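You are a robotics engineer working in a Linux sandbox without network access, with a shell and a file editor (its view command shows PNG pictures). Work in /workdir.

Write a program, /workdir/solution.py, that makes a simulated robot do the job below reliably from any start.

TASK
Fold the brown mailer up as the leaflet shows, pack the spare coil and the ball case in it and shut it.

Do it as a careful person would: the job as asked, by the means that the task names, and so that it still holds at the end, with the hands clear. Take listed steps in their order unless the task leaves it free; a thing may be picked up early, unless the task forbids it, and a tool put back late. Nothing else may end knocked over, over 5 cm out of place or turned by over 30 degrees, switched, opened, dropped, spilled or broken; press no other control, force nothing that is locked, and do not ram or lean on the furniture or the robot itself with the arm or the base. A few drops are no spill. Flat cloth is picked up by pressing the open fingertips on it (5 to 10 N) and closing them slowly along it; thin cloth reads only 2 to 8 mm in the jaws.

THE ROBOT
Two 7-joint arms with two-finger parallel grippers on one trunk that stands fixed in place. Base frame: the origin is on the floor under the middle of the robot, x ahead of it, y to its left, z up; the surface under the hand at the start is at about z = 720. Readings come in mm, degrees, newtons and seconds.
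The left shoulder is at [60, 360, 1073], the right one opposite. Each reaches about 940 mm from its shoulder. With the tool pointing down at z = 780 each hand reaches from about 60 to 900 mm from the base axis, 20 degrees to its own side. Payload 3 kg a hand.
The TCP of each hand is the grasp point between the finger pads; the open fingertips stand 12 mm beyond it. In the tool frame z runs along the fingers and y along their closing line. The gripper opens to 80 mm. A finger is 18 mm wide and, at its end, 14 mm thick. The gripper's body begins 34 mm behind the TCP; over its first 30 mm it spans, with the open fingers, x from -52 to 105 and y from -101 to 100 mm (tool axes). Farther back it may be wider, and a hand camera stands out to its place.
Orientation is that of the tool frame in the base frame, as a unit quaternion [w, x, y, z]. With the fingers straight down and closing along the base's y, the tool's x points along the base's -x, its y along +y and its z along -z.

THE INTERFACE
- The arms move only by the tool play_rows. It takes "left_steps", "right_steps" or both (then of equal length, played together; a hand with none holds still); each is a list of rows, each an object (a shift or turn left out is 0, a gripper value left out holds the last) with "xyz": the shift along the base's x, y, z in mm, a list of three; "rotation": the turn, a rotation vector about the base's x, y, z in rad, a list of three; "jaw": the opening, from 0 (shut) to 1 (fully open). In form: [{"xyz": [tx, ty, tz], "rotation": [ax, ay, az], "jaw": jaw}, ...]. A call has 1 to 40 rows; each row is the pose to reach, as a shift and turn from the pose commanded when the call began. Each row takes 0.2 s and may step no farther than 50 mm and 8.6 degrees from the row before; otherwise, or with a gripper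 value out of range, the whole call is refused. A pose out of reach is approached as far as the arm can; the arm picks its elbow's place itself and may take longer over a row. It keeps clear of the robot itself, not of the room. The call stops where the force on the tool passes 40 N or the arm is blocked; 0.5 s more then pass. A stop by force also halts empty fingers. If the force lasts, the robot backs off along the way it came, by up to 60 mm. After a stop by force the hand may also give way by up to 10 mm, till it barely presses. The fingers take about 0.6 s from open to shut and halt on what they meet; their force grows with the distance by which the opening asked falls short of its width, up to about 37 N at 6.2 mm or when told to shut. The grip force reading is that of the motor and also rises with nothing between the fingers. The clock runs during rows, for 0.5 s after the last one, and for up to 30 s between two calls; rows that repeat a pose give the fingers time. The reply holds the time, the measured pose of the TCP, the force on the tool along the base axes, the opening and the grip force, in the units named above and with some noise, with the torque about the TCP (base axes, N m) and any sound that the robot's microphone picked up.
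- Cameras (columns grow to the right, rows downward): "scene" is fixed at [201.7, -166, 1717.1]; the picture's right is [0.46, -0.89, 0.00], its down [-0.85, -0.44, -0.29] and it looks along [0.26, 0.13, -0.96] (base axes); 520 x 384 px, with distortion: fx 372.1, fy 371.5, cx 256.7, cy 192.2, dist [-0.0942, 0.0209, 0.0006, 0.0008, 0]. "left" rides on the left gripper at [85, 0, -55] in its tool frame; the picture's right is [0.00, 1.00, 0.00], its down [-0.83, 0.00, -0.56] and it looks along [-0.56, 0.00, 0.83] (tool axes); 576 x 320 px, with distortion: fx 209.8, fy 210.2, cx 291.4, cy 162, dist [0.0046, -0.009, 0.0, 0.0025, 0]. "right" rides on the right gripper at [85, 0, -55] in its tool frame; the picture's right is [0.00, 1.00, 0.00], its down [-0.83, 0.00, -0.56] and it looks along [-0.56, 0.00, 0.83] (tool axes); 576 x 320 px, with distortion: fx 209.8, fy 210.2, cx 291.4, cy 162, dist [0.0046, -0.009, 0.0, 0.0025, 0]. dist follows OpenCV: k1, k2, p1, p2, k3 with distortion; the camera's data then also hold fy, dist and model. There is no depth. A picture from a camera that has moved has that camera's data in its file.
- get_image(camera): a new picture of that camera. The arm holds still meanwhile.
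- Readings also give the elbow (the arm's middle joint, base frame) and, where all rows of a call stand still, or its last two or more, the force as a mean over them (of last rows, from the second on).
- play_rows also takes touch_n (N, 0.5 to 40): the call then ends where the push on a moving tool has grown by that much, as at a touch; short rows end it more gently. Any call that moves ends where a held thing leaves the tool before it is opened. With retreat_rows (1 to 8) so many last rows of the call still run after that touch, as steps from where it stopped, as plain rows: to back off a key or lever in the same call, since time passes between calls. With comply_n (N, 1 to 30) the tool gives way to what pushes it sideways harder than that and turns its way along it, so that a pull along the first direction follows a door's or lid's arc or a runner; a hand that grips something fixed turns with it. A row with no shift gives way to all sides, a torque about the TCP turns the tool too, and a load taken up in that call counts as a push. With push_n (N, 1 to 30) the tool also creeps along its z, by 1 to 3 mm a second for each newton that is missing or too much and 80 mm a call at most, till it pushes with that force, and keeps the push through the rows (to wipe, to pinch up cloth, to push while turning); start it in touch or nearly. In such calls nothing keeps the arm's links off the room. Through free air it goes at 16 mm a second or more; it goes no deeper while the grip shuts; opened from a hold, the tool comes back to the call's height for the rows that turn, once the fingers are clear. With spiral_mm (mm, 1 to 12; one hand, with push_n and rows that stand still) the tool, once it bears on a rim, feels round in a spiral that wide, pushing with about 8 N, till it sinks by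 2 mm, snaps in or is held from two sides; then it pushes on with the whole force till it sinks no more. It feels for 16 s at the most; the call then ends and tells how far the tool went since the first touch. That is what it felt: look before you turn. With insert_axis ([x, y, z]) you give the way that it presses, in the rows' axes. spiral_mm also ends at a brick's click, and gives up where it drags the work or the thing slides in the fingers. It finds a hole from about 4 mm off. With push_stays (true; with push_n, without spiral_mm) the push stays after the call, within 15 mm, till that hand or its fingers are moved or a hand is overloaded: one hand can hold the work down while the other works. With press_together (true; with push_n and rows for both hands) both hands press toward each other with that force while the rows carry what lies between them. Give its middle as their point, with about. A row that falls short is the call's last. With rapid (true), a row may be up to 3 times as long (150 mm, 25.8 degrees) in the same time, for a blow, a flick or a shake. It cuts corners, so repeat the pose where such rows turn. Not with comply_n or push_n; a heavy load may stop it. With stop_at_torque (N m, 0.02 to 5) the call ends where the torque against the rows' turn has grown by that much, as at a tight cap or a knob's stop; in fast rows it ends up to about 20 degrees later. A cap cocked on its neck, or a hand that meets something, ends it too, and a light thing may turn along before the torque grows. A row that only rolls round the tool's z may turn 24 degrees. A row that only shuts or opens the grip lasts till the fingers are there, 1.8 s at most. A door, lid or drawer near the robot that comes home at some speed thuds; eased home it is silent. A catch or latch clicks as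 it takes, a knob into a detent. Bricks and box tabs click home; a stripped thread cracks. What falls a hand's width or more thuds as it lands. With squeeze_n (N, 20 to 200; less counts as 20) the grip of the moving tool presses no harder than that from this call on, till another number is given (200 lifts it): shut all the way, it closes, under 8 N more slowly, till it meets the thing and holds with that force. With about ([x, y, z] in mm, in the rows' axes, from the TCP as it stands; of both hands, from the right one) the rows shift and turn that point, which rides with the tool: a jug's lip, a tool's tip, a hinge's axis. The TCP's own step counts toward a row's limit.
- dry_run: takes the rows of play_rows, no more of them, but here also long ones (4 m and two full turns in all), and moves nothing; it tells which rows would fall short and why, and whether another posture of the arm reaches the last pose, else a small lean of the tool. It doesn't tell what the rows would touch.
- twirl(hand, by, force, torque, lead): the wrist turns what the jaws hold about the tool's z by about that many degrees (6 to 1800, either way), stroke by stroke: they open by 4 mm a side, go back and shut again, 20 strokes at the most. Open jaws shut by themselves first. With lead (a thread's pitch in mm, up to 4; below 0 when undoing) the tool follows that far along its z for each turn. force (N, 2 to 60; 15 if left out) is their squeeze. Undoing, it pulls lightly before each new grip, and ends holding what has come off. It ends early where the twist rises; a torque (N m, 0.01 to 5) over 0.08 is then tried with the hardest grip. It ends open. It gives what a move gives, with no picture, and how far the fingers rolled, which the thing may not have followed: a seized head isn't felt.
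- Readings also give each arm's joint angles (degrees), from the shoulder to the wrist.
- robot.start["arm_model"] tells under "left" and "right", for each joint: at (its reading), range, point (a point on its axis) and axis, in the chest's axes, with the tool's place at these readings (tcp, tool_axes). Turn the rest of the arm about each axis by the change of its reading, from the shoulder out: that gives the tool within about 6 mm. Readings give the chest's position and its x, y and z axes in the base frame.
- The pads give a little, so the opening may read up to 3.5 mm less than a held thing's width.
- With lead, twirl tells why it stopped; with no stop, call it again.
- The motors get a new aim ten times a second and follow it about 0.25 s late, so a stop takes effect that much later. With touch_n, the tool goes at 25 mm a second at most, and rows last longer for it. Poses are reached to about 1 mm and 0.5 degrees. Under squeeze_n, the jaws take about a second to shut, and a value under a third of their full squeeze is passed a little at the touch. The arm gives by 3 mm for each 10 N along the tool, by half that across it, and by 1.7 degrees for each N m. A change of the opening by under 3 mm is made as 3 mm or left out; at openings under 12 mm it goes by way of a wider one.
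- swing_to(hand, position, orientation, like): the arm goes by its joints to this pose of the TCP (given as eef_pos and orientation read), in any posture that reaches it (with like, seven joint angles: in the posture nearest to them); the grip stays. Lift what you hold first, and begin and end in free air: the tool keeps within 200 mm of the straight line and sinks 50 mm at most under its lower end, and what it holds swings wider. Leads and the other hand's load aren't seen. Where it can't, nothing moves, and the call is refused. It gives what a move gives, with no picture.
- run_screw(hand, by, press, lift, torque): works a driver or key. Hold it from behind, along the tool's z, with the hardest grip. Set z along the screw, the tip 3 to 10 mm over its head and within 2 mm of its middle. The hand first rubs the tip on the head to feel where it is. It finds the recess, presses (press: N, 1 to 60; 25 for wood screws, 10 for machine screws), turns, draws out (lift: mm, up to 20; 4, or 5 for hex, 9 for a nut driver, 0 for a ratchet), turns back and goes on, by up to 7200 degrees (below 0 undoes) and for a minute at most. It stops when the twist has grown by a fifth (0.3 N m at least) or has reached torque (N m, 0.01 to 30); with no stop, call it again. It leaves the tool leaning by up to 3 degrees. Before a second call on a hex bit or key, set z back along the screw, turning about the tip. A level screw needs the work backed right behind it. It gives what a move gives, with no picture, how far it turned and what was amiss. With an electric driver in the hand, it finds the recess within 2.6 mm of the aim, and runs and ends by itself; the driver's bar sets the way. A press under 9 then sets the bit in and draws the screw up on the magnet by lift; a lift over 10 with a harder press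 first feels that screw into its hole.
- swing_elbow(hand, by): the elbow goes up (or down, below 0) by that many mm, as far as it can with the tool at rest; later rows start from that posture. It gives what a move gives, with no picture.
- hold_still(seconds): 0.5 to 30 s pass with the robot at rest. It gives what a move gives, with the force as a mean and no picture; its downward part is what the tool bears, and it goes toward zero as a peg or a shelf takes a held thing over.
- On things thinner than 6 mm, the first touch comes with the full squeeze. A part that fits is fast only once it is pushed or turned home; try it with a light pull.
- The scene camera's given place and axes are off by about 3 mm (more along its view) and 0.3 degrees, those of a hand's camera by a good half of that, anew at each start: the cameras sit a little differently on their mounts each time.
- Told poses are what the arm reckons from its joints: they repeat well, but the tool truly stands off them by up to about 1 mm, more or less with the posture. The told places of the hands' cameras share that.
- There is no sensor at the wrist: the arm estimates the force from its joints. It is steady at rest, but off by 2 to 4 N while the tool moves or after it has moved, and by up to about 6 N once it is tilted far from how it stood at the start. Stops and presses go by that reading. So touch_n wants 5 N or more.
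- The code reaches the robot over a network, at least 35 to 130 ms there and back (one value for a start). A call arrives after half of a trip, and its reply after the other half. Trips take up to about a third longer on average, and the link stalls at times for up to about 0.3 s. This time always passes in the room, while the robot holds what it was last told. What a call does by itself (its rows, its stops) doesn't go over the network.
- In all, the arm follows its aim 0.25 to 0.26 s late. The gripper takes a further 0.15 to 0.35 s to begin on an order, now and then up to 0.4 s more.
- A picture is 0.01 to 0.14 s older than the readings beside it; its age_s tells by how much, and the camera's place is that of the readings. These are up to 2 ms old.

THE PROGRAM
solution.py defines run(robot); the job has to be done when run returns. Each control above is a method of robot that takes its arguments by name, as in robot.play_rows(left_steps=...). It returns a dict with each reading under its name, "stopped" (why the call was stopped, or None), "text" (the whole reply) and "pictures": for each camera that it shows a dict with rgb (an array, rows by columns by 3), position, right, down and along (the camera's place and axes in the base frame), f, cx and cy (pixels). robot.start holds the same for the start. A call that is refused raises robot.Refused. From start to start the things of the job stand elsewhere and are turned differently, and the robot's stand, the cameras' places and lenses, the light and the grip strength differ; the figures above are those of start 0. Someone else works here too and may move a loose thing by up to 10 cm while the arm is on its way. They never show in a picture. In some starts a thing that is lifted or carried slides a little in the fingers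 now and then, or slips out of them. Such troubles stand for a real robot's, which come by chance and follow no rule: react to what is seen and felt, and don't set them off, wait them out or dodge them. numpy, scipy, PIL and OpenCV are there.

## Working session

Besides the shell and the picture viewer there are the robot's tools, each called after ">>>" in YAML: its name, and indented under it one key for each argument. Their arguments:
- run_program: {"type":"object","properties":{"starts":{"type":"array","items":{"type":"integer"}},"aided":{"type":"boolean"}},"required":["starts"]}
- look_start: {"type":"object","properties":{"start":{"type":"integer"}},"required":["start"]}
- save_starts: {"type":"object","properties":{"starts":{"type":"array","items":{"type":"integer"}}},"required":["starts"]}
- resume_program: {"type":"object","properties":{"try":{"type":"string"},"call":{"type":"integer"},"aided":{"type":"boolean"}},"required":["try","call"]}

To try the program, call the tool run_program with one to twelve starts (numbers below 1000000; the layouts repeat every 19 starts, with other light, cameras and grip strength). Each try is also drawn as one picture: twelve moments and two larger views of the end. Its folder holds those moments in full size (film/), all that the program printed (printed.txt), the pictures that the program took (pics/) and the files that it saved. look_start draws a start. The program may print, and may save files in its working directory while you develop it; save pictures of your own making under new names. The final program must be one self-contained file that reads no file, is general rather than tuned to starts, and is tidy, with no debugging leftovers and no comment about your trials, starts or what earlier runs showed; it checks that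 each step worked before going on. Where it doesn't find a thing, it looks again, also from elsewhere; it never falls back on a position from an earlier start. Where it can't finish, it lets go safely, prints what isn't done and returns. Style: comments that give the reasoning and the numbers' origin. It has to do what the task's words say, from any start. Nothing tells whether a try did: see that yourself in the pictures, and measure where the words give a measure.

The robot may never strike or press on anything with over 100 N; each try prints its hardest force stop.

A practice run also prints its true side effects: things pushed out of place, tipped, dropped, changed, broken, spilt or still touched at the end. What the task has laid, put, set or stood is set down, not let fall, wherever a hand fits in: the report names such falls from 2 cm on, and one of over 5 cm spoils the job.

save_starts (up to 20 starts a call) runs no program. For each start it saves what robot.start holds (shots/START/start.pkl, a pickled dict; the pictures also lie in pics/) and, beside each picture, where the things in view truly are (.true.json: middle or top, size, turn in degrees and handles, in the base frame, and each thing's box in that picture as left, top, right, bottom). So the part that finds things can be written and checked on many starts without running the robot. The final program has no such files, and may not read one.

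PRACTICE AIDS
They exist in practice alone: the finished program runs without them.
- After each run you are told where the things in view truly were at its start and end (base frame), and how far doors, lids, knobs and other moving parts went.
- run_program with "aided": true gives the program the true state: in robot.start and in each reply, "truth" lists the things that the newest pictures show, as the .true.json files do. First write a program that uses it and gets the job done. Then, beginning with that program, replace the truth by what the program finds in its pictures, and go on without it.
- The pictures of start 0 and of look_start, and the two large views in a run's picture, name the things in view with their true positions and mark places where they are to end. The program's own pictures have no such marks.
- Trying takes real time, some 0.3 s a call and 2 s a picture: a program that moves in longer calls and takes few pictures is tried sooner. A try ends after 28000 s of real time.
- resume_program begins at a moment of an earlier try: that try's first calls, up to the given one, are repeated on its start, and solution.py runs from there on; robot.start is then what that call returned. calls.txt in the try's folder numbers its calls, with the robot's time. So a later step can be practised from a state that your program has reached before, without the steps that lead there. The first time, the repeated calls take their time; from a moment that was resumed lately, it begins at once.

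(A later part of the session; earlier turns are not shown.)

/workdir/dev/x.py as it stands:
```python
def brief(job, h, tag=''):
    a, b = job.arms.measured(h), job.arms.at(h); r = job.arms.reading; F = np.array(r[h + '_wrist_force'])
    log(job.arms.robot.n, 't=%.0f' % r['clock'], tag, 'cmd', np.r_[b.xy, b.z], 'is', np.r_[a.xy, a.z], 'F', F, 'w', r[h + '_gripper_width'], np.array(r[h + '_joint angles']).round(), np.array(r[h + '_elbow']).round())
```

```bash
cd /workdir && cat dev/src/40_look.py dev/src/50_job.py
```

```text
Item = namedtuple("Item", "shape turns width bearings x")
ITEMS = {"case": Item(case_shape, range(0, 180, 30), 40, (0, 180), 28),
         "coil": Item(coil_shape, [0], 50, range(0, 360, 30), -24)}
LOOKOUTS = ((480, 230), (660, 330), (420, 330), (600, 170))
PIVOT = (0, 45)
NOOKS = [vec((side * x, y), (-side * (EAR_HINGE + EAR), -HALF_BASE_Y))
         for x, y in ((EAR_HINGE + EAR, HALF_BASE_Y), (73, 210)) for side in (-1, 1)]


class Job:
    def __init__(self, robot):
        self.arms = Arms(robot)
        self.mailer, self.items = None, {}
        self.plan = self.edge = self.foot = self.obstacles = None
        self.lid_hand = None
        self.laid_out, self.retries = False, 0

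    @property
    def box(self):
        return frame_of(self.mailer)

    def go(self, hand, *poses, **options):
        self.arms.move({hand: list(poses)}, self.box, **options)

    def retire(self, *hands):
        """Up and back to the hand's own side, where it is out of the other's way and sees the whole mailer."""
        frame = self.box if self.laid_out else self.work_place()
        for hand in hands or SIDE:
            now, side = self.arms.at(hand, frame), SIDE[hand]
            # Nearer to the robot than 520 the elbows would lean back and out, the right one against the wall.
            lookout = Pose((side * 240, max(520 - frame.xy[0], -15)), 330, -90 + side * 75)
            if now.z < 300:
                round_the_lid = [Pose((side * 240, -15), 160, -90 + side * 45)] * (self.mailer.get("back wall", 0) > 20)
                self.arms.move({hand: [now.but(z=max(now.z, 130))] + round_the_lid}, frame)
            if np.linalg.norm(self.arms.at(hand, frame).position() - lookout.position()) > 30:
                self.arms.swing(hand, frame.pose(lookout))
        self.arms.move({hand: [self.arms.at(hand).but(jaw=80)] for hand in hands or SIDE})

    def back_off(self):
        """Let go of the card, draw the fingers out the way they point, and retire. A hand that holds the lid stays."""
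        hands = [hand for hand in SIDE if hand != self.lid_hand]
        for hand in hands:
            now = self.arms.measured(hand)
            if now.z < 300:
                jaw = min(self.arms.width(hand) + 20, 80)
                self.arms.move({hand: [now.backed(3), now.backed(3).but(jaw=jaw), now.backed(45)]}, step=8, yielding=True)
        self.retire(*hands)

    def snapshot(self, hand):
        return self.arms.picture(hand), finger_shape(self.arms.measured(hand), self.arms.width(hand))

    def plans(self):
        """Ever more views of the table, from one lookout after another."""
        snapshots = []
        for x, y in LOOKOUTS:
            self.arms.travel({hand: Pose((x, -side * y), 330, -side * 90, (0, side * 15), jaw=80)
                              for hand, side in SIDE.items()}, height=330)
            snapshots += map(self.snapshot, SIDE)
            # The fingers hide a part of each picture, which takes a second lookout to fill in.
            if len(snapshots) > 2:
                self.edge = self.edge or Plan([View(*snapshot) for snapshot in snapshots]).front_edge()
                views = [View(*snapshot, self.edge) for snapshot in snapshots]
                yield Plan(views), views

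    def survey(self):
        for plan, views in self.plans():
            mailer, score = plan.find("card", mailer_shape, range(0, 360, 5), self.edge)
            mailer, found = refine(views, "card", mailer_shape, mailer, {"x": 20, "y": 20, "yaw": 10})
            plan.add_ground(mailer_shape(mailer))
            items = {name: plan.find(name, item.shape, item.turns, self.edge) for name, item in ITEMS.items()}
            self.note("survey %.2f %.2f %s" % (score, found, [round(float(s), 2) for _, s in items.values()]), ())
            if found > 0.6 and all(score > 0.7 for _, score in items.values()):
                self.mailer, self.items = mailer, {name: state for name, (state, _) in items.items()}
                self.plan, self.obstacles = plan, plan.obstacles(self.edge)
                self.foot = plan.X[self.obstacles & (np.abs(plan.Y) < 200)].min(initial=1200)
                return
        raise Trouble("the mailer, the coil and the case were not all found")

    def find_again(self, name):
        for plan, _ in self.plans():
            plan.add_ground(mailer_shape(self.mailer))
            state, score = plan.find(name, ITEMS[name].shape, ITEMS[name].turns, self.edge)
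            if score > 0.7:
                self.items[name] = state
                return
        raise Trouble("the %s was not found" % name)

    def look(self, guesses=()):
        """Update the mailer's place and creases from the free hands' cameras. guesses: how it may have been folded."""
        views = [View(*self.snapshot(hand), self.edge) for hand in SIDE if hand != self.lid_hand]
        spread = {"x": 20, "y": 20, "yaw": 10, **{name: 3 for name in CREASES if name in self.mailer}}
        spread.update({name: 8 for guess in guesses for name in guess})
        for stride in (1, 5):
            state, found = refine(views, "card", mailer_shape, search(views, self.mailer, guesses, stride), spread)
            self.seen(views, guesses, state, found)
            if found > 0.6:
                self.mailer = state
                return
        raise Trouble("the mailer does not look as it should")

    def grasp_pose(self, hand, name):
        """Of the ways to take the thing, the one that keeps the hand off the obstacles and needs the least turning."""
        item, frame = ITEMS[name], frame_of(self.items[name])
        hand_outline = prism(((-54, -105), (40, -105), (112, -30), (112, 30), (40, 105), (-54, 105)), 0, 0)

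        def cost(camera):
            footprint = self.plan.drawn(set_on_table([hand_outline], {**self.items[name], "yaw": camera}))
            return (footprint * self.obstacles).sum() * 5 + abs(wrap(camera - self.arms.mid_wrist(hand, frame.xy)))

        camera = min((frame.yaw + bearing for bearing in item.bearings), key=cost)
        return Pose(frame.xy, 6, camera, 6 * heading(camera), jaw=min(item.width + 30, 80)).on_tip()

    def take(self, name):
        """Look at the thing from close above, since it may have been moved, and grip it. Returns the hand."""
        item = ITEMS[name]
        for _ in range(4):
            hand = "left" if self.items[name]["y"] > self.box.xy[1] else "right"
            hover = self.grasp_pose(hand, name).but(z=140, jaw=80)
            self.arms.travel({hand: hover}, height=250 if self.arms.at(hand).z > 250 else 140)
            view = View(*self.snapshot(hand), self.edge)
            plan = Plan([view])
            plan.add_ground(mailer_shape(self.mailer))
            state, score = plan.find(name, item.shape, item.turns, self.edge)
            state, found = max((refine([view], "thing", item.shape, {**state, "yaw": yaw}, {"x": 10, "y": 10, "yaw": 20})
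                                for yaw in item.turns), key=lambda fit: fit[1])
            self.seen_item(name, view, state, score, found)
            if score < 0.6 or found < 0.4:
                self.find_again(name)
                continue
            self.items[name] = state
            grasp = self.grasp_pose(hand, name)
            if np.linalg.norm(grasp.xy - hover.xy) < 25:
                self.arms.move({hand: [grasp.but(z=140), grasp.but(z=45)]})
                self.arms.move({hand: [grasp]}, step=10, knocks=0)
                held = self.arms.grip(hand, 0, squeeze_n=25)
                self.note("held %.1f" % held, ())
                if abs(held - item.width) > 5:
                    raise Trouble("the %s is not between the fingers" % name)
                return hand
        raise Trouble("the %s could not be made out from close by" % name)

    def work_place(self):
        """Where the blank is folded: between the arms, with its lid away from the robot."""
        return Frame((min(max(520, self.edge + 122), self.foot - 295), 20), -95)

    def slide_path(self):
        """The blank's frames on its way to the work place: straight there, and then round about the pivot."""
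        goal, start = self.work_place(), self.box
        turn = wrap(goal.yaw - start.yaw)
        way = [(xy, start.yaw) for xy in np.linspace(start.point(PIVOT), goal.point(PIVOT), 8)]
        way += [(goal.point(PIVOT), start.yaw + part) for part in np.linspace(0, turn, 2 + int(abs(turn) / 8))[1:]]
        return [Frame(xy - turned(PIVOT, yaw), yaw) for xy, yaw in way]

    def room_to_spare(self):
        """For each cell of the plan, its distance from where the blank and the hands will be."""
        def state(frame):
            return {"x": frame.xy[0], "y": frame.xy[1], "yaw": frame.yaw}

        solids = [solid for frame in self.slide_path() for solid in mailer_shape(state(frame))]
        hands = prism(((-265, -120), (265, -120), (265, 130), (190, 240), (-190, 240), (-265, 130)), 0, 0)
        return self.plan.distance(self.plan.drawn(solids + set_on_table([hands], state(self.work_place()))))

    def in_the_way(self, name):
        return self.plan.at(self.room_to_spare(), frame_of(self.items[name]).xy) < 45

    def set_aside(self, name):
        hand = self.take(name)
        plan, start = self.plan, frame_of(self.items[name]).xy
        free = (self.room_to_spare() > 65) & (plan.distance(self.obstacles) > 130) & (plan.X > self.edge + 80) & (plan.ground > 0.5)
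        wish = self.work_place().point((SIDE[hand] * 340, 20))
        best = np.argmin(np.hypot(plan.X - wish[0], plan.Y - wish[1]) + 1000 * ~free)
        goal = vec(plan.X.flat[best], plan.Y.flat[best])
        now = self.arms.at(hand)
        down = now.but(xy=now.xy + goal - start)
        self.arms.move({hand: [now.but(z=now.z + 12), down.but(z=now.z + 12), down]}, step=20)
        self.arms.grip(hand, 80)
        self.items[name] = {**self.items[name], "x": goal[0], "y": goal[1]}
        self.arms.move({hand: [down.but(z=140)]})

    def placed(self):
        off = self.work_place().local(self.box.xy)
        return np.abs(off).max() < 12 and abs(wrap(self.box.yaw - self.work_place().yaw)) < 3

    def slide_blank(self):
        """One stroke toward the work place.

        A fingertip pressed on the card skids as readily as the card does on the table, so the blank is moved by its
        edges: the shut hands stand in two opposite nooks of its outline, just clear of the table.
        """
        def pegs(nooks, frame, gap=1.5, z=1.6):
            half = np.abs(turned(np.diag((HALF_FINGER, FINGER)), -frame.yaw)).sum(0)
            return {hand: Pose(frame.point(nook + np.sign(nook) * (half + gap)), z, 180, jaw=0).on_tip()
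                    for hand, nook in zip(SIDE, nooks)}

        def stroke(nooks):
            """The path, for as long as the hands are within reach and do not cross."""
            def possible(frame):
                left, right = (pose.xy for pose in pegs(nooks, frame).values())
                reach = [np.linalg.norm(xy - SHOULDER[hand]) for hand, xy in zip(SIDE, (left, right))]
                return (left - right)[1] > 140 and 300 < min(reach) and max(reach) < 760
            return list(takewhile(possible, self.slide_path()))

        nooks = max((pair[::order] for pair in NOOKS for order in (1, -1)), key=lambda nooks: len(stroke(nooks)))
        path = stroke(nooks)
        if not path:
            raise Trouble("the blank lies out of reach")

        def follow(*stands, **options):
            self.arms.move({hand: [stand[hand] for stand in stands] for hand in SIDE}, **options)

        self.arms.travel(pegs(nooks, path[0], 12, 12), height=60)
        follow(pegs(nooks, path[0], 12), step=4)
        if max(self.arms.lag(hand)[2] for hand in SIDE) > 1:
            raise Trouble("a hand came down on something")
        follow(*(pegs(nooks, frame) for frame in path), step=12)
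        self.mailer.update(x=path[-1].xy[0], y=path[-1].xy[1], yaw=wrap(path[-1].yaw))
        self.note("slid")
        follow(pegs(nooks, path[-1], 8), pegs(nooks, path[-1], 8, 12), step=5)

    def hold_down(self, hand, xy, away, lean, opening=50, height=110):
        """Press the card to the table with both fingertips, about 23 N, leaning away from the other hand."""
        pose = Pose(xy, CARD + HALF_FINGER * np.sin(np.radians(lean)), away, lean * heading(away), jaw=opening).on_tip()
        self.arms.travel({hand: pose.but(z=pose.z + 8)}, self.box, height)
        self.go(hand, pose.but(z=pose.z - 9.5), step=2)

    def flap_finger(self, hinge, out, floor):
        def finger(reach, z, lean=0):
            """Where the hand is when the inner corner of its fingertip is at this place."""
            reach, z = vec(reach, z + floor - TIP) + HALF_FINGER * heading(-lean)
            return Pose(hinge + reach * heading(out), z, out, lean * heading(out)).on_tip()
        return finger

    def pick_edge(self, hand, hinge, out, length, rise=45, load=6.0, deeper=0.0):
        """Lift the free edge of a flap that lies flat, by the friction of a shut finger, and get below it."""
        holder = OTHER[hand]
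        hold = self.arms.at(holder, self.box)
        finger = self.flap_finger(hinge, out, TIP)
        self.arms.travel({hand: finger(length + 8, 5).but(jaw=0)}, self.box)
        self.go(hand, finger(length + 8, -1.5), step=0.8)
        floor = max(self.arms.measured(hand).z, TIP + 0.2)
        finger = self.flap_finger(hinge, out, floor)
        self.go(hand, finger(length + 8, 2), finger(length + 5, 0.7), step=3)
        reach, lag = length + 2, 0
        load, deeper = load + 0.6 * self.retries, deeper + self.retries
        while lag < load:
            reach -= np.clip(load + 1 - lag, 1.5, 4)
            if reach < length - 20:
                raise Trouble("the flap's edge is not where it was seen")
            counter = hold.but(xy=hold.xy + 3 * heading(out), z=hold.z - deeper) if lag > 1.3 else hold
            self.arms.move({hand: [finger(reach, 0.7)], holder: [counter]}, self.box, step=1)
            lag = self.arms.lag(hand, self.box)[:2] @ heading(out)
        finger = self.flap_finger(hinge + (reach + lag - length) * heading(out), out, floor)
        self.note("loaded %.1f" % (reach + lag - length))
        self.go(hand, *(finger(*((length - 7) * heading(a) + (0, 2))) for a in np.linspace(0, rise, 12)))
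        self.arms.wait(5)
        self.note("lift")
        lifted = np.linalg.norm(self.arms.lag(hand)) > 2.5
        self.go(hand, finger(*((length - 5) * heading(rise * 0.7))), finger(*((length - 2) * heading(rise / 2))), step=4)
        self.arms.move({hand: [finger(*((length + 7) * heading(rise / 2)))], holder: [hold]}, self.box, step=3)
        if not lifted:
            raise Trouble("the flap slipped off the finger")
        return finger

    def get_under(self, hand, crease, hinge, out, length, **options):
        """Bring a finger before the flap's edge, and the edge off the table unless it is already."""
        if self.mailer.get(crease, 0) < 15:
            return self.pick_edge(hand, hinge, out, length, **options)
        finger = self.flap_finger(hinge, out, TIP)
        self.arms.travel({hand: finger(length + 12, 10).but(jaw=0)}, self.box)
        return finger

    def push_over(self, hand, finger, length, angle, seconds, lean):
        def behind(degrees):
            tilt = min(lean, 4 + degrees / 3)
            if degrees + tilt < 85:
                return finger(*((length - 4) * heading(degrees) - 8 * heading(90 - tilt)), tilt)
            radius = np.interp(degrees, (90, angle), (length - 11, length - 18))
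            return finger(*(radius * heading(degrees) + CARD / 2 * heading(degrees - 90) + (0, CARD / 2)), tilt)

        self.go(hand, finger(length + 7, 5, 10), finger(length - 5, 5, 10), step=4)
        self.go(hand, *map(behind, np.linspace(24, angle, 14)), step=7)
        self.arms.wait(seconds)
        self.note("over")
        self.go(hand, behind(100), behind(80), finger(length / 2 + 5, length - 8, lean), step=8)
        self.go(hand, finger(length / 2 + 15, length + 10))

    def loosen_side(self, side):
        hand, out = SIDE_HAND[side], 90 - side * 90
        self.hold_down(OTHER[hand], (-side * 35, 0), out + 180, 12)
        self.pick_edge(hand, vec(side * (HALF_BASE_X + WALL + WALL_TOP / 2), 0), out, INNER_WALL + WALL_TOP / 2 + 2, 55)
        self.retire()

    def front_wall(self):
        self.arms.swing("right", self.box.pose(Pose((40, -130), 130, -90)))
        self.hold_down("left", (20, 92), 90, 12)
        finger = self.get_under("right", "front wall", vec(26, -HALF_BASE_Y), -90, WALL, load=4.3, deeper=3.5)
        self.go("right", finger(WALL + 12, 15, 10))
        self.hold_down("left", (10, 30), 105, 28, height=35)
        self.push_over("right", finger, WALL, 157, 11, 22)
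        self.note("front wall")
        self.retire()

    def back_ear(self, side):
        hand = SIDE_HAND[side]
        self.hold_down(OTHER[hand], (-side * 42, 78), 90 + side * 90, 22 if side < 0 else 15)
        finger = self.get_under(hand, hand + " back ear", vec(side * EAR_HINGE, 78), 90 - side * 90, EAR)
        self.push_over(hand, finger, EAR, 146, 10, 33)
        self.note("back ear")
        self.retire()

    def front_ear(self, side):
        hand = SIDE_HAND[side]

        def pinch(degrees):
            along = 90 - side * (90 - degrees)
            return Pose(vec(side * EAR_HINGE, -HALF_BASE_Y) + 36 * heading(along), 40, along)

        self.hold_down(OTHER[hand], (-side * 140, 25), 90 + side * 90, 15)
        self.arms.travel({hand: pinch(15).but(xy=pinch(0).xy - (0, 5), jaw=60)}, self.box)
        self.go(hand, pinch(15))
        self.arms.grip(hand, 0, squeeze_n=20)
        self.go(hand, *(pinch(a) for a in np.linspace(15, 140, 18)))
        self.arms.wait(9)
        self.note("over")
        self.go(hand, *(pinch(a) for a in np.linspace(140, 84, 8)))
        self.arms.grip(hand, 25)
        self.go(hand, pinch(84).but(z=110))
        self.note("front ear")
        self.retire()

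    def on_back_wall(self, x, along, off, degrees):
        """A point that rides on the back wall and the lid: so far from the wall's crease and off its inner face."""
        y, z = vec(HALF_BASE_Y, CARD / 2) + turned((along, off), degrees)
        return (x, y), z

    def lid_grip(self, hand, degrees, along=194, back=0, x=48, lean=38):
        side = SIDE[hand]
        xy, z = self.on_back_wall(side * x, along, 0, degrees)
        rotation = Rotation.from_euler("x", degrees - back - 90, degrees=True) * Pose(xy, z, 90 - side * 90, (side * lean, 0)).rotation()
        return Pose.of(xy, z, rotation)

    def shift_box(self, hands, x):
        """Draw the mailer along by the hands that hold it."""
        shift = vec(x, 20) - self.box.xy
        self.arms.move({hand: [self.arms.at(hand).but(xy=self.arms.at(hand).xy + shift)] for hand in hands}, step=8)
        self.mailer.update(x=x, y=20)

    def back_wall(self):
        def crank(degrees, off=30):
            return Pose(*self.on_back_wall(-EAR_HINGE - 2, 36, off, degrees), 90, (0, 33 - degrees))

        start = self.mailer.get("back wall", 0)
        self.arms.travel({"left": crank(start, 70).but(jaw=40)}, self.box)
        self.go("left", crank(start), step=15)
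        self.arms.grip("left", 0, squeeze_n=200)
        self.go("left", *map(crank, np.linspace(start, 60, 21)))
        grip = self.lid_grip("right", 56, 192)
        self.arms.travel({"right": grip.backed(40).but(jaw=80)}, self.box, height=200)
        self.go("right", grip, step=15)
        self.arms.grip("right", 0, squeeze_n=200)
        self.lid_hand = "right"
        self.note("lid pinched")
        self.shift_box(list(SIDE), min(max(525, self.edge + 115), self.foot - 200))
        self.go("left", *map(crank, np.linspace(60, 52, 5)))
        self.arms.grip("left", 30)
        self.go("left", crank(52).but(xy=(-95, 20), z=95), Pose((-200, -15), 130, -135))
        self.go("right", grip.but(z=grip.z - 8), step=2)
        self.note("let go")
        self.retire("left")

    def stand_back_wall(self):
        self.hold_down("left", (-135, 0), 180, 25)
        self.note("held")
        for a in (66, 76, 86):
            self.go("right", *(self.lid_grip("right", b, 194, 2) for b in np.linspace(a - 6, a, 8)), step=4)
        self.go("right", self.lid_grip("right", 94, 193, 4), step=2)
        self.go("right", self.lid_grip("right", 94, 188, 4), step=1)
        self.retire("left")
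        self.note("alone")

    def straddle(self, side, out, z, lean, opening):
        """The outer pad's tip is out from the side wall's crease and z above the table."""
        q, z = vec(out, z) + opening / 2 * heading(180 - lean)
        return Pose((side * (HALF_BASE_X + q), -15), z, -90, (side * lean, 0), jaw=opening).on_tip()

    def raise_side(self, side):
        hand, root = SIDE_HAND[side], WALL + WALL_TOP / 2

        def scoop(degrees, below, opening):
            reach, z = (INNER_WALL + 2) * heading(degrees)
            return self.straddle(side, root + reach + (degrees > 60) * below / np.tan(np.radians(degrees)) * -1, z - below, (90 - degrees) / 6, opening)

        def pinch(outer, inner):
            reach, z = WALL * heading(outer) + WALL_TOP * heading((outer + inner) / 2) + 40 * heading(inner)
            return Pose((side * (HALF_BASE_X + reach), -15), z, -90, (side * (90 - inner), 0))

        self.arms.travel({hand: self.straddle(side, root + INNER_WALL + 14, 8, 12, 70)}, self.box)
        self.go(hand, *(scoop(*a) for a in ((20, 12, 70), (35, 12, 60), (50, 13, 50), (65, 17, 40), (80, 24, 28), (90, 29, 16))), step=6)
        self.arms.move({hand: [pinch(0, 90).but(jaw=0)]}, self.box, squeeze_n=200)
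        self.arms.wait(0.5)
        self.go(hand, *(pinch(a, 90 + a / 4) for a in np.linspace(5, 88, 17)), step=6)
        self.arms.wait(6)
        self.note("raised")
        self.go(hand, *(pinch(a, 90 + a / 4) for a in np.linspace(80, 45, 5)), step=10)
        self.arms.grip(hand, 50)
        now = self.arms.at(hand, self.box)
        self.go(hand, now.but(z=now.z + 45), self.straddle(side, 115, 115, 33, 45))
        self.note("side")

    def roll_side(self, side):
        hand = SIDE_HAND[side]
        path = ((115, 60, 33, 45), (50, 46, 33, 45), (1.4, 46, 33, 45), (1.4, 44, 16, 42), (1.4, 42, 0, 36), (1.4, 32, 0, 30), (1.4, 26, 0, 24))
        self.go(hand, *(self.straddle(side, *a) for a in path), step=6, turn=4, yielding=True)
        astride = self.straddle(side, 1.4, 26, 0, 9.4)
        self.go(hand, astride.but(jaw=8), step=2, yielding=True)
        self.arms.wait(0.5)
        self.note("narrow")
        astride, clicks = astride.but(jaw=None), self.arms.clicks
        for _ in range(12):
            self.go(hand, astride.but(z=self.arms.measured(hand).z - 11), step=0.8, yielding=True)
            self.arms.wait(3)
            self.note("press")
            if self.arms.clicks >= clicks + 2:
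                break
        self.arms.wait(5)
        self.go(hand, astride.but(z=self.arms.measured(hand).z), step=3, yielding=True)
        self.arms.grip(hand, 30)
        self.go(hand, astride.but(z=90), Pose((side * 200, -15), 110, -90))
        self.retire(hand)
        self.note("rolled")

    def take_lid(self, hand, x=48, along=192, lean=38):
        grip = self.lid_grip(hand, 90, along, x=x, lean=lean)
        self.arms.travel({hand: grip.backed(45).but(jaw=70)}, self.box, height=230)
        self.go(hand, grip, step=15)
        self.arms.grip(hand, 0, squeeze_n=200)
        self.lid_hand = hand
        self.go(hand, grip.but(z=grip.z - 5), step=1)
        self.note("lid taken")

    def drop_lid(self):
        hand, self.lid_hand = self.lid_hand, None
        now = self.arms.measured(hand, self.box)
        self.go(hand, now, step=2)
        self.arms.grip(hand, 50)
        self.go(hand, now.backed(50), step=15)
        self.retire(hand)
```

```bash
cd /workdir && cat dev/src/60_shut.py dev/src/70_flow.py build.py
```

```text
    def pack(self, name):
        hand = self.take(name)
        side, now = SIDE[hand], self.arms.at(hand, self.box)
        place = Pose((ITEMS[name].x, -2), 22.5, -90, (0, -6)).on_tip()
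        low = now.but(z=now.z + 24)
        beside = place.but(xy=(side * 260, -15), z=low.z)
        self.go(hand, low, low.but(xy=(side * max(side * low.xy[0], 260), low.xy[1])), low.but(xy=beside.xy), beside, step=25)
        self.go(hand, beside.but(xy=(side * 160, -15)), beside.but(xy=(side * 145, -15), z=95), place.but(z=95), step=25)
        self.go(hand, place, step=8)
        self.note("low")
        self.arms.grip(hand, self.arms.width(hand) + 7)
        self.go(hand, place.but(z=100))

    def is_packed(self, name):
        """Look into the box from above, and say whether the thing's colour shows on its floor."""
        self.arms.travel({"left": Pose((0, -25), 190, -90, jaw=80)}, self.box, 190)
        view = View(*self.snapshot("left"), self.edge)
        floor = view.mask(set_on_table([prism(((-78, -48), (78, -48), (78, 48), (-78, 48)), 0, ITEM_HEIGHT)], self.mailer))
        share = view.maps[name][floor].sum() / view.mask(ITEMS[name].shape(self.mailer)).sum()
        self.seen_packed(name, share)
        self.retire("left")
        return share > 0.4

    def wing(self, side, angle=157, z=128):
        hand = SIDE_HAND[side]

        def behind(degrees, gap=0.0, s=44):
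            x, y = turned((s, CARD / 2 + gap + 10), -degrees)
            front = np.interp(degrees, (20, 140), (0, 28))
            out = np.interp(degrees, (20, 140), (50, 40))
            return Pose((side * (77 + x), HALF_BASE_Y + y), z, -90, (side * out, -front), jaw=0).on_tip()

        start = behind(0, 12)
        self.go(hand, start.but(xy=(side * 260, -15), z=140), start.but(xy=start.xy + (side * 70, 0)), start)
        self.go(hand, *map(behind, np.linspace(0, 30, 6)), step=3)
        self.note("broken")
        self.go(hand, *map(behind, np.linspace(30, angle, 18)), step=6)
        self.arms.wait(10)
        self.note("over")
        self.go(hand, *map(behind, np.linspace(angle, 70, 6)), step=15)
        self.go(hand, behind(70).but(xy=(side * 200, -15), z=140))
        self.retire(hand)
        self.note("wing")

    @staticmethod
    def on_flap(lid, flap, along, off=0.0):
        """(y, z) of a point that rides on the tuck flap: so far from its crease and off its outer face."""
        return vec(HALF_BASE_Y, CARD / 2 + WALL) + LID * heading(90 + lid) + turned((along, -off), 90 + lid + flap)

    def bend_flap(self, hand, angle=85, x=0, along=35, lean=-15):
        def pinch(flap, press=4):
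            y, z = self.on_flap(0, flap, along)
            rotation = Rotation.from_euler("x", flap, degrees=True) * self.lid_grip(hand, 90, lean=lean).rotation()
            return Pose.of((SIDE[hand] * x, y), z - press, rotation)

        self.take_lid(hand, x, 163 + along, lean)
        self.lid_hand = None
        self.go(hand, *map(pinch, np.linspace(0, angle, 19)), step=4)
        self.arms.wait(9)
        self.note("flap over")
        self.go(hand, *(pinch(a, 0) for a in np.linspace(angle - 5, 0.6 * angle, 7)))
        self.arms.grip(hand, 40)
        self.go(hand, self.arms.at(hand, self.box).backed(50), step=15)
        self.go(hand, Pose((SIDE[hand] * 170, -40), 220, -90 + SIDE[hand] * 45))
        self.retire(hand)
        self.note("flap")

    def astride_lid(self, hand, front, rear, sag=2.0):
        """The pose that puts the inner edges of the two fingertips at these points (y, z)."""
        y, z = (front + rear) / 2
        lean = np.degrees(np.arctan2(*(rear - front)[::-1]))
        return Pose((0, y), z - sag, 90 - SIDE[hand] * 90, (0, -lean), jaw=min(np.linalg.norm(rear - front), 80)).on_tip()

    def shut(self, hand):
        def on_lid(lid, along):
            return vec(HALF_BASE_Y, CARD / 2 + WALL) + turned((along, -CARD / 2), 90 + lid)

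        def folding(flap, opening=66):
            front = self.on_flap(0, flap, 34, CARD / 2)
            return self.astride_lid(hand, front, front + opening * heading(-36))

        def closing(lid, flap=111):
            return self.astride_lid(hand, self.on_flap(lid, flap, 34, CARD / 2), on_lid(lid, 62))

        def pressing(lid, lean, sag=2):
            rear = on_lid(lid, 62)
            return self.astride_lid(hand, rear - closing(0).jaw * heading(lean), rear, sag)

        self.arms.travel({hand: folding(30)}, self.box, height=240)
        self.go(hand, *map(folding, np.linspace(40, 105, 14)), step=4)
        self.note("folded")
        self.go(hand, *(folding(105, opening) for opening in (62, 58, 54, 50)), closing(4, 108), closing(8))
        self.note("gripped")
        self.go(hand, *map(closing, np.linspace(11, 40, 11)), step=5)
        self.note("40")
        self.go(hand, *map(closing, np.linspace(43, 64, 9)), step=5)
        self.note("entry")
        self.go(hand, pressing(68, 17), pressing(73, 11), pressing(80, 5), step=3, yielding=True)
        self.note("in")
        for a in ((90, 0, 3), (90, 0, 8)):
            self.go(hand, pressing(*a), step=2, yielding=True)
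            self.note("press %s" % (a,))
        self.arms.wait(3)
        self.go(hand, pressing(90, 0, 0), pressing(90, 0, -4), step=2, yielding=True)
        self.go(hand, pressing(90, 0, -20), step=2, yielding=True)
        self.retire(hand)

    def attempts(self, count=3):
        """Count the tries of a step, and give up after the last."""
        for self.retries in range(count):
            yield
        raise Trouble("it did not work in %d tries" % count)

    def dare(self, action, *arguments):
        """Carry out a move. If it goes wrong, get the hands clear, so that a look can tell what came of it."""
        try:
            action(*arguments)
        except Trouble as trouble:
            print("Trouble: %s." % trouble)
            self.note("trouble: %s" % trouble)
            self.back_off()

    def fold(self, crease, least, angles, action, *arguments):
        """Repeat the action till the crease is seen to rest at the least angle or more. angles: where it may come to rest."""
        for _ in self.attempts():
            self.dare(action, *arguments)
            self.look([{crease: angle} for angle in angles])
            if self.mailer[crease] >= least:
                return

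    def lay_out(self):
        self.survey()
        for _ in self.attempts(8):
            blocking = [name for name in ITEMS if self.in_the_way(name)]
            try:
                if blocking:
                    self.set_aside(blocking[0])
                elif not self.placed():
                    self.slide_blank()
                self.retire()
                self.look()
            except Trouble as trouble:
                print("Trouble: %s." % trouble)
                self.note("trouble: %s" % trouble)
                self.back_off()
                self.survey()
            if self.placed() and not any(map(self.in_the_way, ITEMS)):
                self.laid_out = True
                return

    def loosen_sides(self):
        for hand, side in SIDE.items():
            self.fold(hand + " inner wall", 15, range(0, 50, 7), self.loosen_side, side)

    def raise_front(self):
        self.fold("front wall", 70, range(0, 101, 10), self.front_wall)

    def turn_ears_in(self):
        for hand, side in SIDE.items():
            self.fold(hand + " back ear", 65, range(0, 101, 10), self.back_ear, side)
        for hand, side in SIDE.items():
            self.fold(hand + " front ear", 55, (80, 40, 20, 0, -20), self.front_ear, side)

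    def raise_back(self):
        for _ in self.attempts():
            self.dare(self.back_wall)
            self.look([{"back wall": angle} for angle in range(0, 70, 5)])
            if self.lid_hand:
                self.dare(self.stand_back_wall)
                self.look([{"back wall": angle} for angle in range(0, 101, 5)])
                if self.mailer["back wall"] > 78:
                    return
                self.drop_lid()
                self.look([{"back wall": angle} for angle in range(0, 101, 5)])

    def hold_lid(self, hand, *grip):
        """Have this hand, or none, steady the box by its lid."""
        if self.lid_hand not in (None, hand):
            self.drop_lid()
            self.look()
        if self.lid_hand != hand:
            self.take_lid(hand, *grip)
            self.look()

    def lock_side(self, hand):
        creases = [hand + name for name in (" outer wall", " wall top", " inner wall")]
        outcomes = [dict(zip(creases, angles)) for angles in
                    ((90, 85, 95), (70, 70, 90), (55, 55, 75), (50, 20, 60), (25, 10, 55), (0, 0, 55), (0, 0, 28))]

        def raise_and_roll():
            if self.mailer.get(creases[0], 0) < 20:
                self.raise_side(SIDE[hand])
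            self.roll_side(SIDE[hand])

        self.hold_lid(OTHER[hand])
        clicks = self.arms.clicks
        for _ in self.attempts():
            self.dare(raise_and_roll)
            self.look(outcomes)
            if self.arms.clicks > clicks and self.mailer[creases[0]] > 80:
                return

    def put_in(self, name):
        self.hold_lid(None)
        for _ in self.attempts(4):
            self.dare(self.pack, name)
            self.retire()
            self.look()
            if self.is_packed(name):
                return
            self.find_again(name)

    def turn_wings_in(self):
        for hand, side in SIDE.items():
            self.hold_lid(OTHER[hand], 30, 198)
            self.fold(hand + " wing", 80, range(0, 101, 10), self.wing, side)
        self.hold_lid(None)

    def shut_lid(self):
        self.fold("tuck flap", 30, range(0, 71, 10), self.bend_flap, "left")
        outcomes = [{"lid": 90, "tuck flap": 90}] + [{"lid": lid, "tuck flap": flap} for lid in range(0, 80, 15) for flap in (45, 65)]
        for _ in self.attempts():
            self.dare(self.shut, "left")
            self.arms.wait(5)
            self.look(outcomes)
            if self.mailer["lid"] > 84 and self.mailer["tuck flap"] > 80:
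                return

    def steps(self):
        return [("lay the blank out between the arms", self.lay_out),
                ("loosen the side walls", self.loosen_sides),
                ("raise the front wall", self.raise_front),
                ("turn the ears in", self.turn_ears_in),
                ("raise the back wall", self.raise_back),
                ("roll the left wall over and lock it", lambda: self.lock_side("left")),
                ("roll the right wall over and lock it", lambda: self.lock_side("right")),
                ("pack the ball case", lambda: self.put_in("case")),
                ("pack the spare coil", lambda: self.put_in("coil")),
                ("turn the lid's wings in", self.turn_wings_in),
                ("shut the lid and tuck its flap in", self.shut_lid)]


def run(robot):
    job = Job(robot)
    steps = job.steps()
    for number, (name, step) in enumerate(steps):
        try:
            step()
        except (Trouble, robot.Refused) as trouble:
            print("Could not %s: %s." % (name, trouble))
            print("Not done: %s." % "; ".join(name for name, _ in steps[number:]))
            return
    print("The mailer is folded, packed and shut.")
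"""build.py [--from RUN CALL] [--cams a,b] stage... : development build;  build.py final : the real one"""
import sys,glob
src=''.join(open(f).read() for f in sorted(glob.glob('dev/src/*.py')))
a=sys.argv[1:]
if a==['final']:
    import re; open('solution.py','w').write(re.sub(r'(?m)^ +self\.(note|seen|seen_item|seen_packed)\(.*\n','',src)); sys.exit()
call,state,cams=0,None,('scene',)
while a[0].startswith('--'):
    if a[0]=='--from':
        call=int(a[2]); state=open(glob.glob('runs/%s*/state_%d.pkl'%(a[1],call))[0],'rb').read(); a=a[3:]
    else: cams=tuple(filter(None,a[1].split(','))); a=a[2:]
open('solution.py','w').write(src+'\nCALL=%d\nSTATE=%r\nCAMS=%r\nSTAGES=%r\n'%(call,state,cams,a)+open('dev/hook.py').read()+open('dev/x.py').read())
```

```bash
cd /workdir && cat dev/src/20_vision.py dev/src/30_survey.py
```

```text
def list_panels():
    """name: (parent, a point of its crease, direction from the crease outward, outline), all in the flat blank."""
    def band(x, near, far):
        return [(-x, near), (x, near), (x, far), (-x, far)]

    lid, tuck = HALF_BASE_Y + WALL, HALF_BASE_Y + WALL + LID
    top, inner = HALF_BASE_X + WALL, HALF_BASE_X + WALL + WALL_TOP
    panels = {
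        "base": (None, (0, 0), (0, 1), band(HALF_BASE_X, -HALF_BASE_Y, HALF_BASE_Y)),
        "front wall": ("base", (0, -HALF_BASE_Y), (0, -1), band(EAR_HINGE, -HALF_BASE_Y, -lid)),
        "back wall": ("base", (0, HALF_BASE_Y), (0, 1), band(EAR_HINGE, HALF_BASE_Y, lid)),
        "lid": ("back wall", (0, lid), (0, 1), band(WING_HINGE, lid, tuck)),
        "tuck flap": ("lid", (0, tuck), (0, 1), [(s * x, tuck + y) for s in (-1, 1) for x, y in TUCK_OUTLINE]),
    }
    for hand, side in SIDE.items():
        for name, parent, x, y, outline in (
                ("front ear", "front wall", EAR_HINGE, -HALF_BASE_Y, vec(1, -1) * EAR_OUTLINE),
                ("back ear", "back wall", EAR_HINGE, HALF_BASE_Y, EAR_OUTLINE),
                ("wing", "lid", WING_HINGE, lid, WING_OUTLINE),
                ("outer wall", "base", HALF_BASE_X, 0, np.fliplr(band(HALF_BASE_Y, 0, WALL))),
                ("wall top", hand + " outer wall", top, 0, np.fliplr(band(HALF_BASE_Y, 0, WALL_TOP))),
                ("inner wall", hand + " wall top", inner, 0, np.fliplr(band(HALF_INNER_WALL, 0, INNER_WALL + TAB)))):
            panels[hand + " " + name] = (parent, (side * x, y), (side, 0), vec(side, 1) * (vec(x, y) + outline))
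    return panels


PANELS = list_panels()
CREASES = list(PANELS)[1:]


def prism(outline, low, high):
    return np.array([(x, y, z) for z in (low, high) for x, y in outline])


def frame_of(state):
    return Frame((state["x"], state["y"]), state["yaw"])


def set_on_table(solids, state):
    frame = frame_of(state)
    return [np.column_stack([frame.point(solid[:, :2]), TABLE + solid[:, 2]]) for solid in solids]


def mailer_shape(state):
    """The corners of every panel, for a state that gives x, y, yaw and the angle of each crease."""
    motions, solids = {None: np.eye(4)}, []
    for name, (parent, (x, y), (dx, dy), outline) in PANELS.items():
        fold, pivot = np.eye(4), vec(x, y, CARD / 2)
        fold[:3, :3] = cv2.Rodrigues(np.radians(state.get(name, 0)) * vec(dy, -dx, 0))[0]
        fold[:3, 3] = pivot - fold[:3, :3] @ pivot
        motion = motions[name] = motions[parent] @ fold
        solids.append(prism(outline, 0, CARD) @ motion[:3, :3].T + motion[:3, 3])
    return set_on_table(solids, state)


def coil_shape(state):
    return set_on_table([prism([25 * heading(a) for a in range(0, 360, 20)], 0, ITEM_HEIGHT)], state)


def case_shape(state):
    return set_on_table([prism([(-28, -20), (28, -20), (28, 20), (-28, 20)], 0, ITEM_HEIGHT)], state)


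def finger_shape(pose, opening):
    """The two fingers of a hand, a little too large. They slant outward toward the gripper's body."""
    corners = np.array([(x, opening / 2 + y, z) for x in (-11, 11) for y, z in ((-2, 14), (17, 14), (-2, -10), (32, -28), (15, -36))])
    return [pose.position() + pose.rotation().apply(corners * (1, side, 1)) for side in (-1, 1)]


class View:
    """One picture, with maps that say how much each pixel looks like the table, card, coil or case."""

    def __init__(self, picture, fingers=(), table_edge=None):
        self.camera = picture
        rgb = cv2.GaussianBlur(picture["rgb"].astype(np.float32), (0, 0), 0.7) + 1
        hue = np.log(rgb[..., [0, 2]] / rgb[..., [1]])
        # Colours are taken as log ratios to green, less those of the green table in the same picture,
        # which cancels shadows and the camera's cast.
        green = (hue[..., 0] < -0.12) & (hue[..., 1] < -0.03) & (rgb[..., 1] > 40)
        if green.sum() < 500:
            green = np.ones_like(green)
        red, blue = np.moveaxis(hue - np.median(hue[green], 0), -1, 0)
        light = rgb[..., 1] / np.median(rgb[..., 1][green])
        # On that scale card is (0.36, -0.135), grey is (0.21, 0.13) and the case's orange has a red above 0.7.
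        self.maps = {
            "table": np.clip(2 - np.hypot(red, blue) / 0.07, 0, 1),
            "card": np.clip(5.26 * red - 0.8 * blue - 1, -1, 1) * (red < 0.7),
            "coil": np.clip((0.8 - light) / 0.15, 0, 1) * np.clip(blue / 0.04, 0, 1) * (red < 0.4),
            "case": np.clip(np.maximum((red - 0.5) / 0.2, (light - 1.1) / 0.15 * (blue > 0)), 0, 1),
            "thing": np.clip(np.hypot(red, blue) / 0.13 - 1, -1, 1),
        }
        for values in self.maps.values():
            values[self.mask(fingers)] = 0
        if table_edge:
            # The floor is as brown as the card, so whatever shows beyond the table's front edge counts for nothing.
            floor = np.stack(np.meshgrid(table_edge - vec(0, 60, 400), np.arange(-1000, 1001, 50), TABLE), -1).reshape(-1, 3)
            self.maps["card"][self.mask([floor[self.depth(floor) > 50]])] = 0

    def depth(self, points):
        return (points - self.camera["position"]) @ self.camera["along"]

    def pixels(self, points):
        camera = self.camera
        depth = np.maximum(self.depth(points), 1)
        x, y = ((points - camera["position"]) @ camera[axis] / depth for axis in ("right", "down"))
        k1, k2, p1, p2, k3 = camera["dist"]
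        r2 = np.minimum(x * x + y * y, 3)  # the lens model does not hold farther out
        gain = 1 + r2 * (k1 + r2 * (k2 + r2 * k3))
        bent = np.clip(x, -2, 2), np.clip(y, -2, 2)
        u = x * gain + 2 * p1 * bent[0] * bent[1] + p2 * (r2 + 2 * bent[0] ** 2)
        v = y * gain + 2 * p2 * bent[0] * bent[1] + p1 * (r2 + 2 * bent[1] ** 2)
        # cx and cy count from the picture's corner, which lies half a pixel before the first pixel's middle.
        return np.clip(np.stack([camera["f"] * u + camera["cx"], camera["fy"] * v + camera["cy"]], -1) - 0.5, -9000, 9000)

    def sample(self, name, pixels):
        if not pixels.size:
            return pixels[..., 0]
        return cv2.remap(self.maps[name], pixels.astype(np.float32), None, cv2.INTER_LINEAR)

    def mask(self, solids):
        mask = np.zeros(self.maps["card"].shape, np.uint8)
        for solid in solids:
            if len(solid):
                cv2.fillConvexPoly(mask, cv2.convexHull(np.int32(self.pixels(solid) * 16)), 1, shift=4)
        return mask > 0

    def rim(self, solids):
        """Points 4 pixels apart round the solids' joint outline, as blends of their corners, with outward normals."""
        corners = self.pixels(np.vstack(solids))
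        ends = np.cumsum([0] + [len(solid) for solid in solids])
        hulls = [a + cv2.convexHull(np.float32(corners[a:b]), returnPoints=False)[:, 0] for a, b in zip(ends, ends[1:])]
        first, second = np.concatenate(hulls), np.concatenate([np.roll(hull, -1) for hull in hulls])
        sides = corners[second] - corners[first]
        lengths = np.linalg.norm(sides, axis=1) + 1e-9
        normals = turned(sides / lengths[:, None], -90)
        counts = np.int32(np.minimum(lengths / 4, 60).round())
        side = np.repeat(np.arange(len(sides)), counts)
        part = (np.arange(len(side)) - (np.cumsum(counts) - counts)[side] + 0.5) / counts[side]
        blend = np.eye(len(corners))[first[side]] * (1 - part[:, None]) + np.eye(len(corners))[second[side]] * part[:, None]
        # A point is on the joint outline if the pixels just outside it lie in none of the hulls.
        free, starts = np.ones(len(side), bool), np.cumsum([0] + [len(hull) for hull in hulls])[:-1]
        for gap in (0.5, 3):
            outside = (blend @ corners + gap * normals[side]) @ normals.T - (corners[first] * normals).sum(1)
            free &= (np.maximum.reduceat(outside, starts, 1) > 0).all(1)
        return blend[free], normals[side][free]

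    def edge_offsets(self, name, spots, normals, reach):
        """How many pixels out along each normal the thing gives way to the table; nan where that is not seen."""
        offsets = np.arange(-reach - 3, reach + 3.1, 0.5)
        line = self.sample(name, spots[:, None] + offsets[:, None] * normals[:, None])
        window = np.lib.stride_tricks.sliding_window_view(line, 13, 1)
        crossing = (window[..., 6] > 0) & (window[..., 7] <= 0)
        crossing &= (window[..., :4].mean(-1) > 0.6) & (window[..., -3:].mean(-1) < -0.6)
        exact = offsets[6:-6] + 0.5 * window[..., 6] / np.maximum(window[..., 6] - window[..., 7], 1e-6)
        nearest = np.where(crossing, np.abs(exact), np.inf).argmin(1)
        return np.where(crossing.any(1), exact[np.arange(len(spots)), nearest], np.nan)


def search(views, state, guesses, stride):
    """Of the guessed creases and of nearby places, those with which the mailer's outline covers the most card."""
    def cover(trial):
        solids = mailer_shape(trial)
        return sum(view.maps["card"][view.mask(solids)].sum() for view in views)

    for size in (2 * stride, stride):
        state = max(({**state, **guess} for guess in guesses), key=cover, default=state)
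        for key, step in (("x", 5), ("y", 5), ("yaw", 2)):
            state = max(({**state, key: state[key] + k * step * size} for k in (0, -1, 1, -2, 2)), key=cover)
    return max(({**state, **guess} for guess in guesses), key=cover, default=state)


def refine(views, name, shape, state, spread):
    """Least-squares fit of the outline to the edges in the pictures. spread: how far each value may be expected to be off.

    Returns the new state and the part of the outline that was found where the state puts it.
    """
    keys, start = list(spread), state
    # Each camera may be off by about a pixel either way, which its own two extra unknowns take up.
    pull = np.diag(1 / vec(*spread.values(), *[1] * 2 * len(views)) ** 2)
    for reach in (12, 8, 5, 4, 4):
        solids = shape(state)
        nudged = [np.vstack(shape({**state, key: state[key] + 1})) for key in keys]
        slopes, errors, in_sight = [], [], 0
        for i, view in enumerate(views):
            blend, normals = view.rim(solids)
            spots = blend @ view.pixels(np.vstack(solids))
            moves = [((blend @ view.pixels(corners) - spots) * normals).sum(1) for corners in nudged]
            slopes.append(np.column_stack(moves + [normals * (i == k) for k in range(len(views))]))
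            errors.append(view.edge_offsets(name, spots, normals, reach))
            in_sight += (np.abs(view.sample(name, spots[:, None] + vec(-4, 4)[:, None] * normals[:, None])).min(1) > 0.6).sum()
        slopes, errors = np.vstack(slopes), np.concatenate(errors)
        found = np.isfinite(errors)
        slopes, errors = slopes[found], errors[found]
        back = vec(*(start[key] - state[key] for key in keys), *[0] * 2 * len(views))
        change = np.zeros(len(pull))
        for _ in range(4):
            weighted = slopes.T / (1 + ((errors - slopes @ change) / (reach / 4)) ** 2)
            change = np.linalg.solve(weighted @ slopes + pull, weighted @ errors + pull @ back)
        state = {**state, **{key: state[key] + step for key, step in zip(keys, change)}}
    return state, (np.abs(errors - slopes @ change) < 1.5).sum() / max(in_sight, 20)


class Plan:
    """The table as seen from above, put together from several pictures."""
    CELL = 5
    X, Y = np.mgrid[100:1200:CELL, -700:700:CELL]

    def __init__(self, views):
        points = np.dstack([self.X, self.Y, np.full(self.X.shape, TABLE)])
        spots = [view.pixels(points) for view in views]
        self.maps = {name: np.max([view.sample(name, at) for view, at in zip(views, spots)], 0).clip(0, 1)
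                     for name in views[0].maps}
        self.ground = self.maps["table"]

    def drawn(self, solids):
        mask = np.zeros(self.X.shape, np.uint8)
        for solid in solids:
            cells = (solid[:, 1::-1] - (self.Y[0, 0], self.X[0, 0])) / self.CELL
            cv2.fillConvexPoly(mask, cv2.convexHull(np.int32(cells * 16)), 1, shift=4)
        return mask

    def at(self, values, xy):
        return values.flat[np.argmin(np.hypot(self.X - xy[0], self.Y - xy[1]))]

    def distance(self, mask):
        return cv2.distanceTransform(np.uint8(mask == 0), cv2.DIST_L2, 5) * self.CELL

    def add_ground(self, solids):
        """Let the blank count as ground, since things may lie against it or on it."""
        self.ground = np.maximum(self.ground, self.maps["card"] * self.drawn(solids))

    def front_edge(self):
        return self.X[np.argmax((self.maps["table"] > 0.5).sum(1) * self.CELL > 100), 0]

    def obstacles(self, edge):
        """Where something broader than the coil or the case hides the ground: the leaflet, the spool, the wall."""
        hidden = (self.maps["thing"] > 0.5) & (self.ground < 0.5) & (self.X > edge)
        return cv2.morphologyEx(np.uint8(hidden), cv2.MORPH_OPEN, np.ones((17, 17))) > 0

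    def find(self, name, shape, turns, edge):
        """Where the shape shows its colour and has ground all round. Returns the state and a score up to 1."""
        # What hangs over the table's edge cannot be told from the floor, so it gets a middling score.
        colour, ground = (np.where(self.X < edge, np.float32(0.6), values)
                          for values in (self.maps[name] * (1 - self.ground), self.ground))
        row, column = np.array(self.X.shape) // 2
        best = (-np.inf,)
        for yaw in turns:
            inside = self.drawn(shape({"x": self.X[row, 0], "y": self.Y[0, column], "yaw": yaw}))
            ring = cv2.dilate(inside, np.ones((11, 11))) - cv2.dilate(inside, np.ones((5, 5)))
            left, top, width, height = cv2.boundingRect(ring)
            score = np.prod([
                cv2.filter2D(values, -1, np.float32(part[top:top + height, left:left + width] / part.sum()),
                             anchor=(int(column - left), int(row - top)), borderType=cv2.BORDER_CONSTANT)
                for values, part in ((colour, cv2.erode(inside, np.ones((3, 3)))), (ground, ring))], 0)
            best = max(best, (score.max(), self.X.flat[score.argmax()], self.Y.flat[score.argmax()], yaw))
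        return dict(zip(("x", "y", "yaw"), map(float, best[1:]))), best[0]
```

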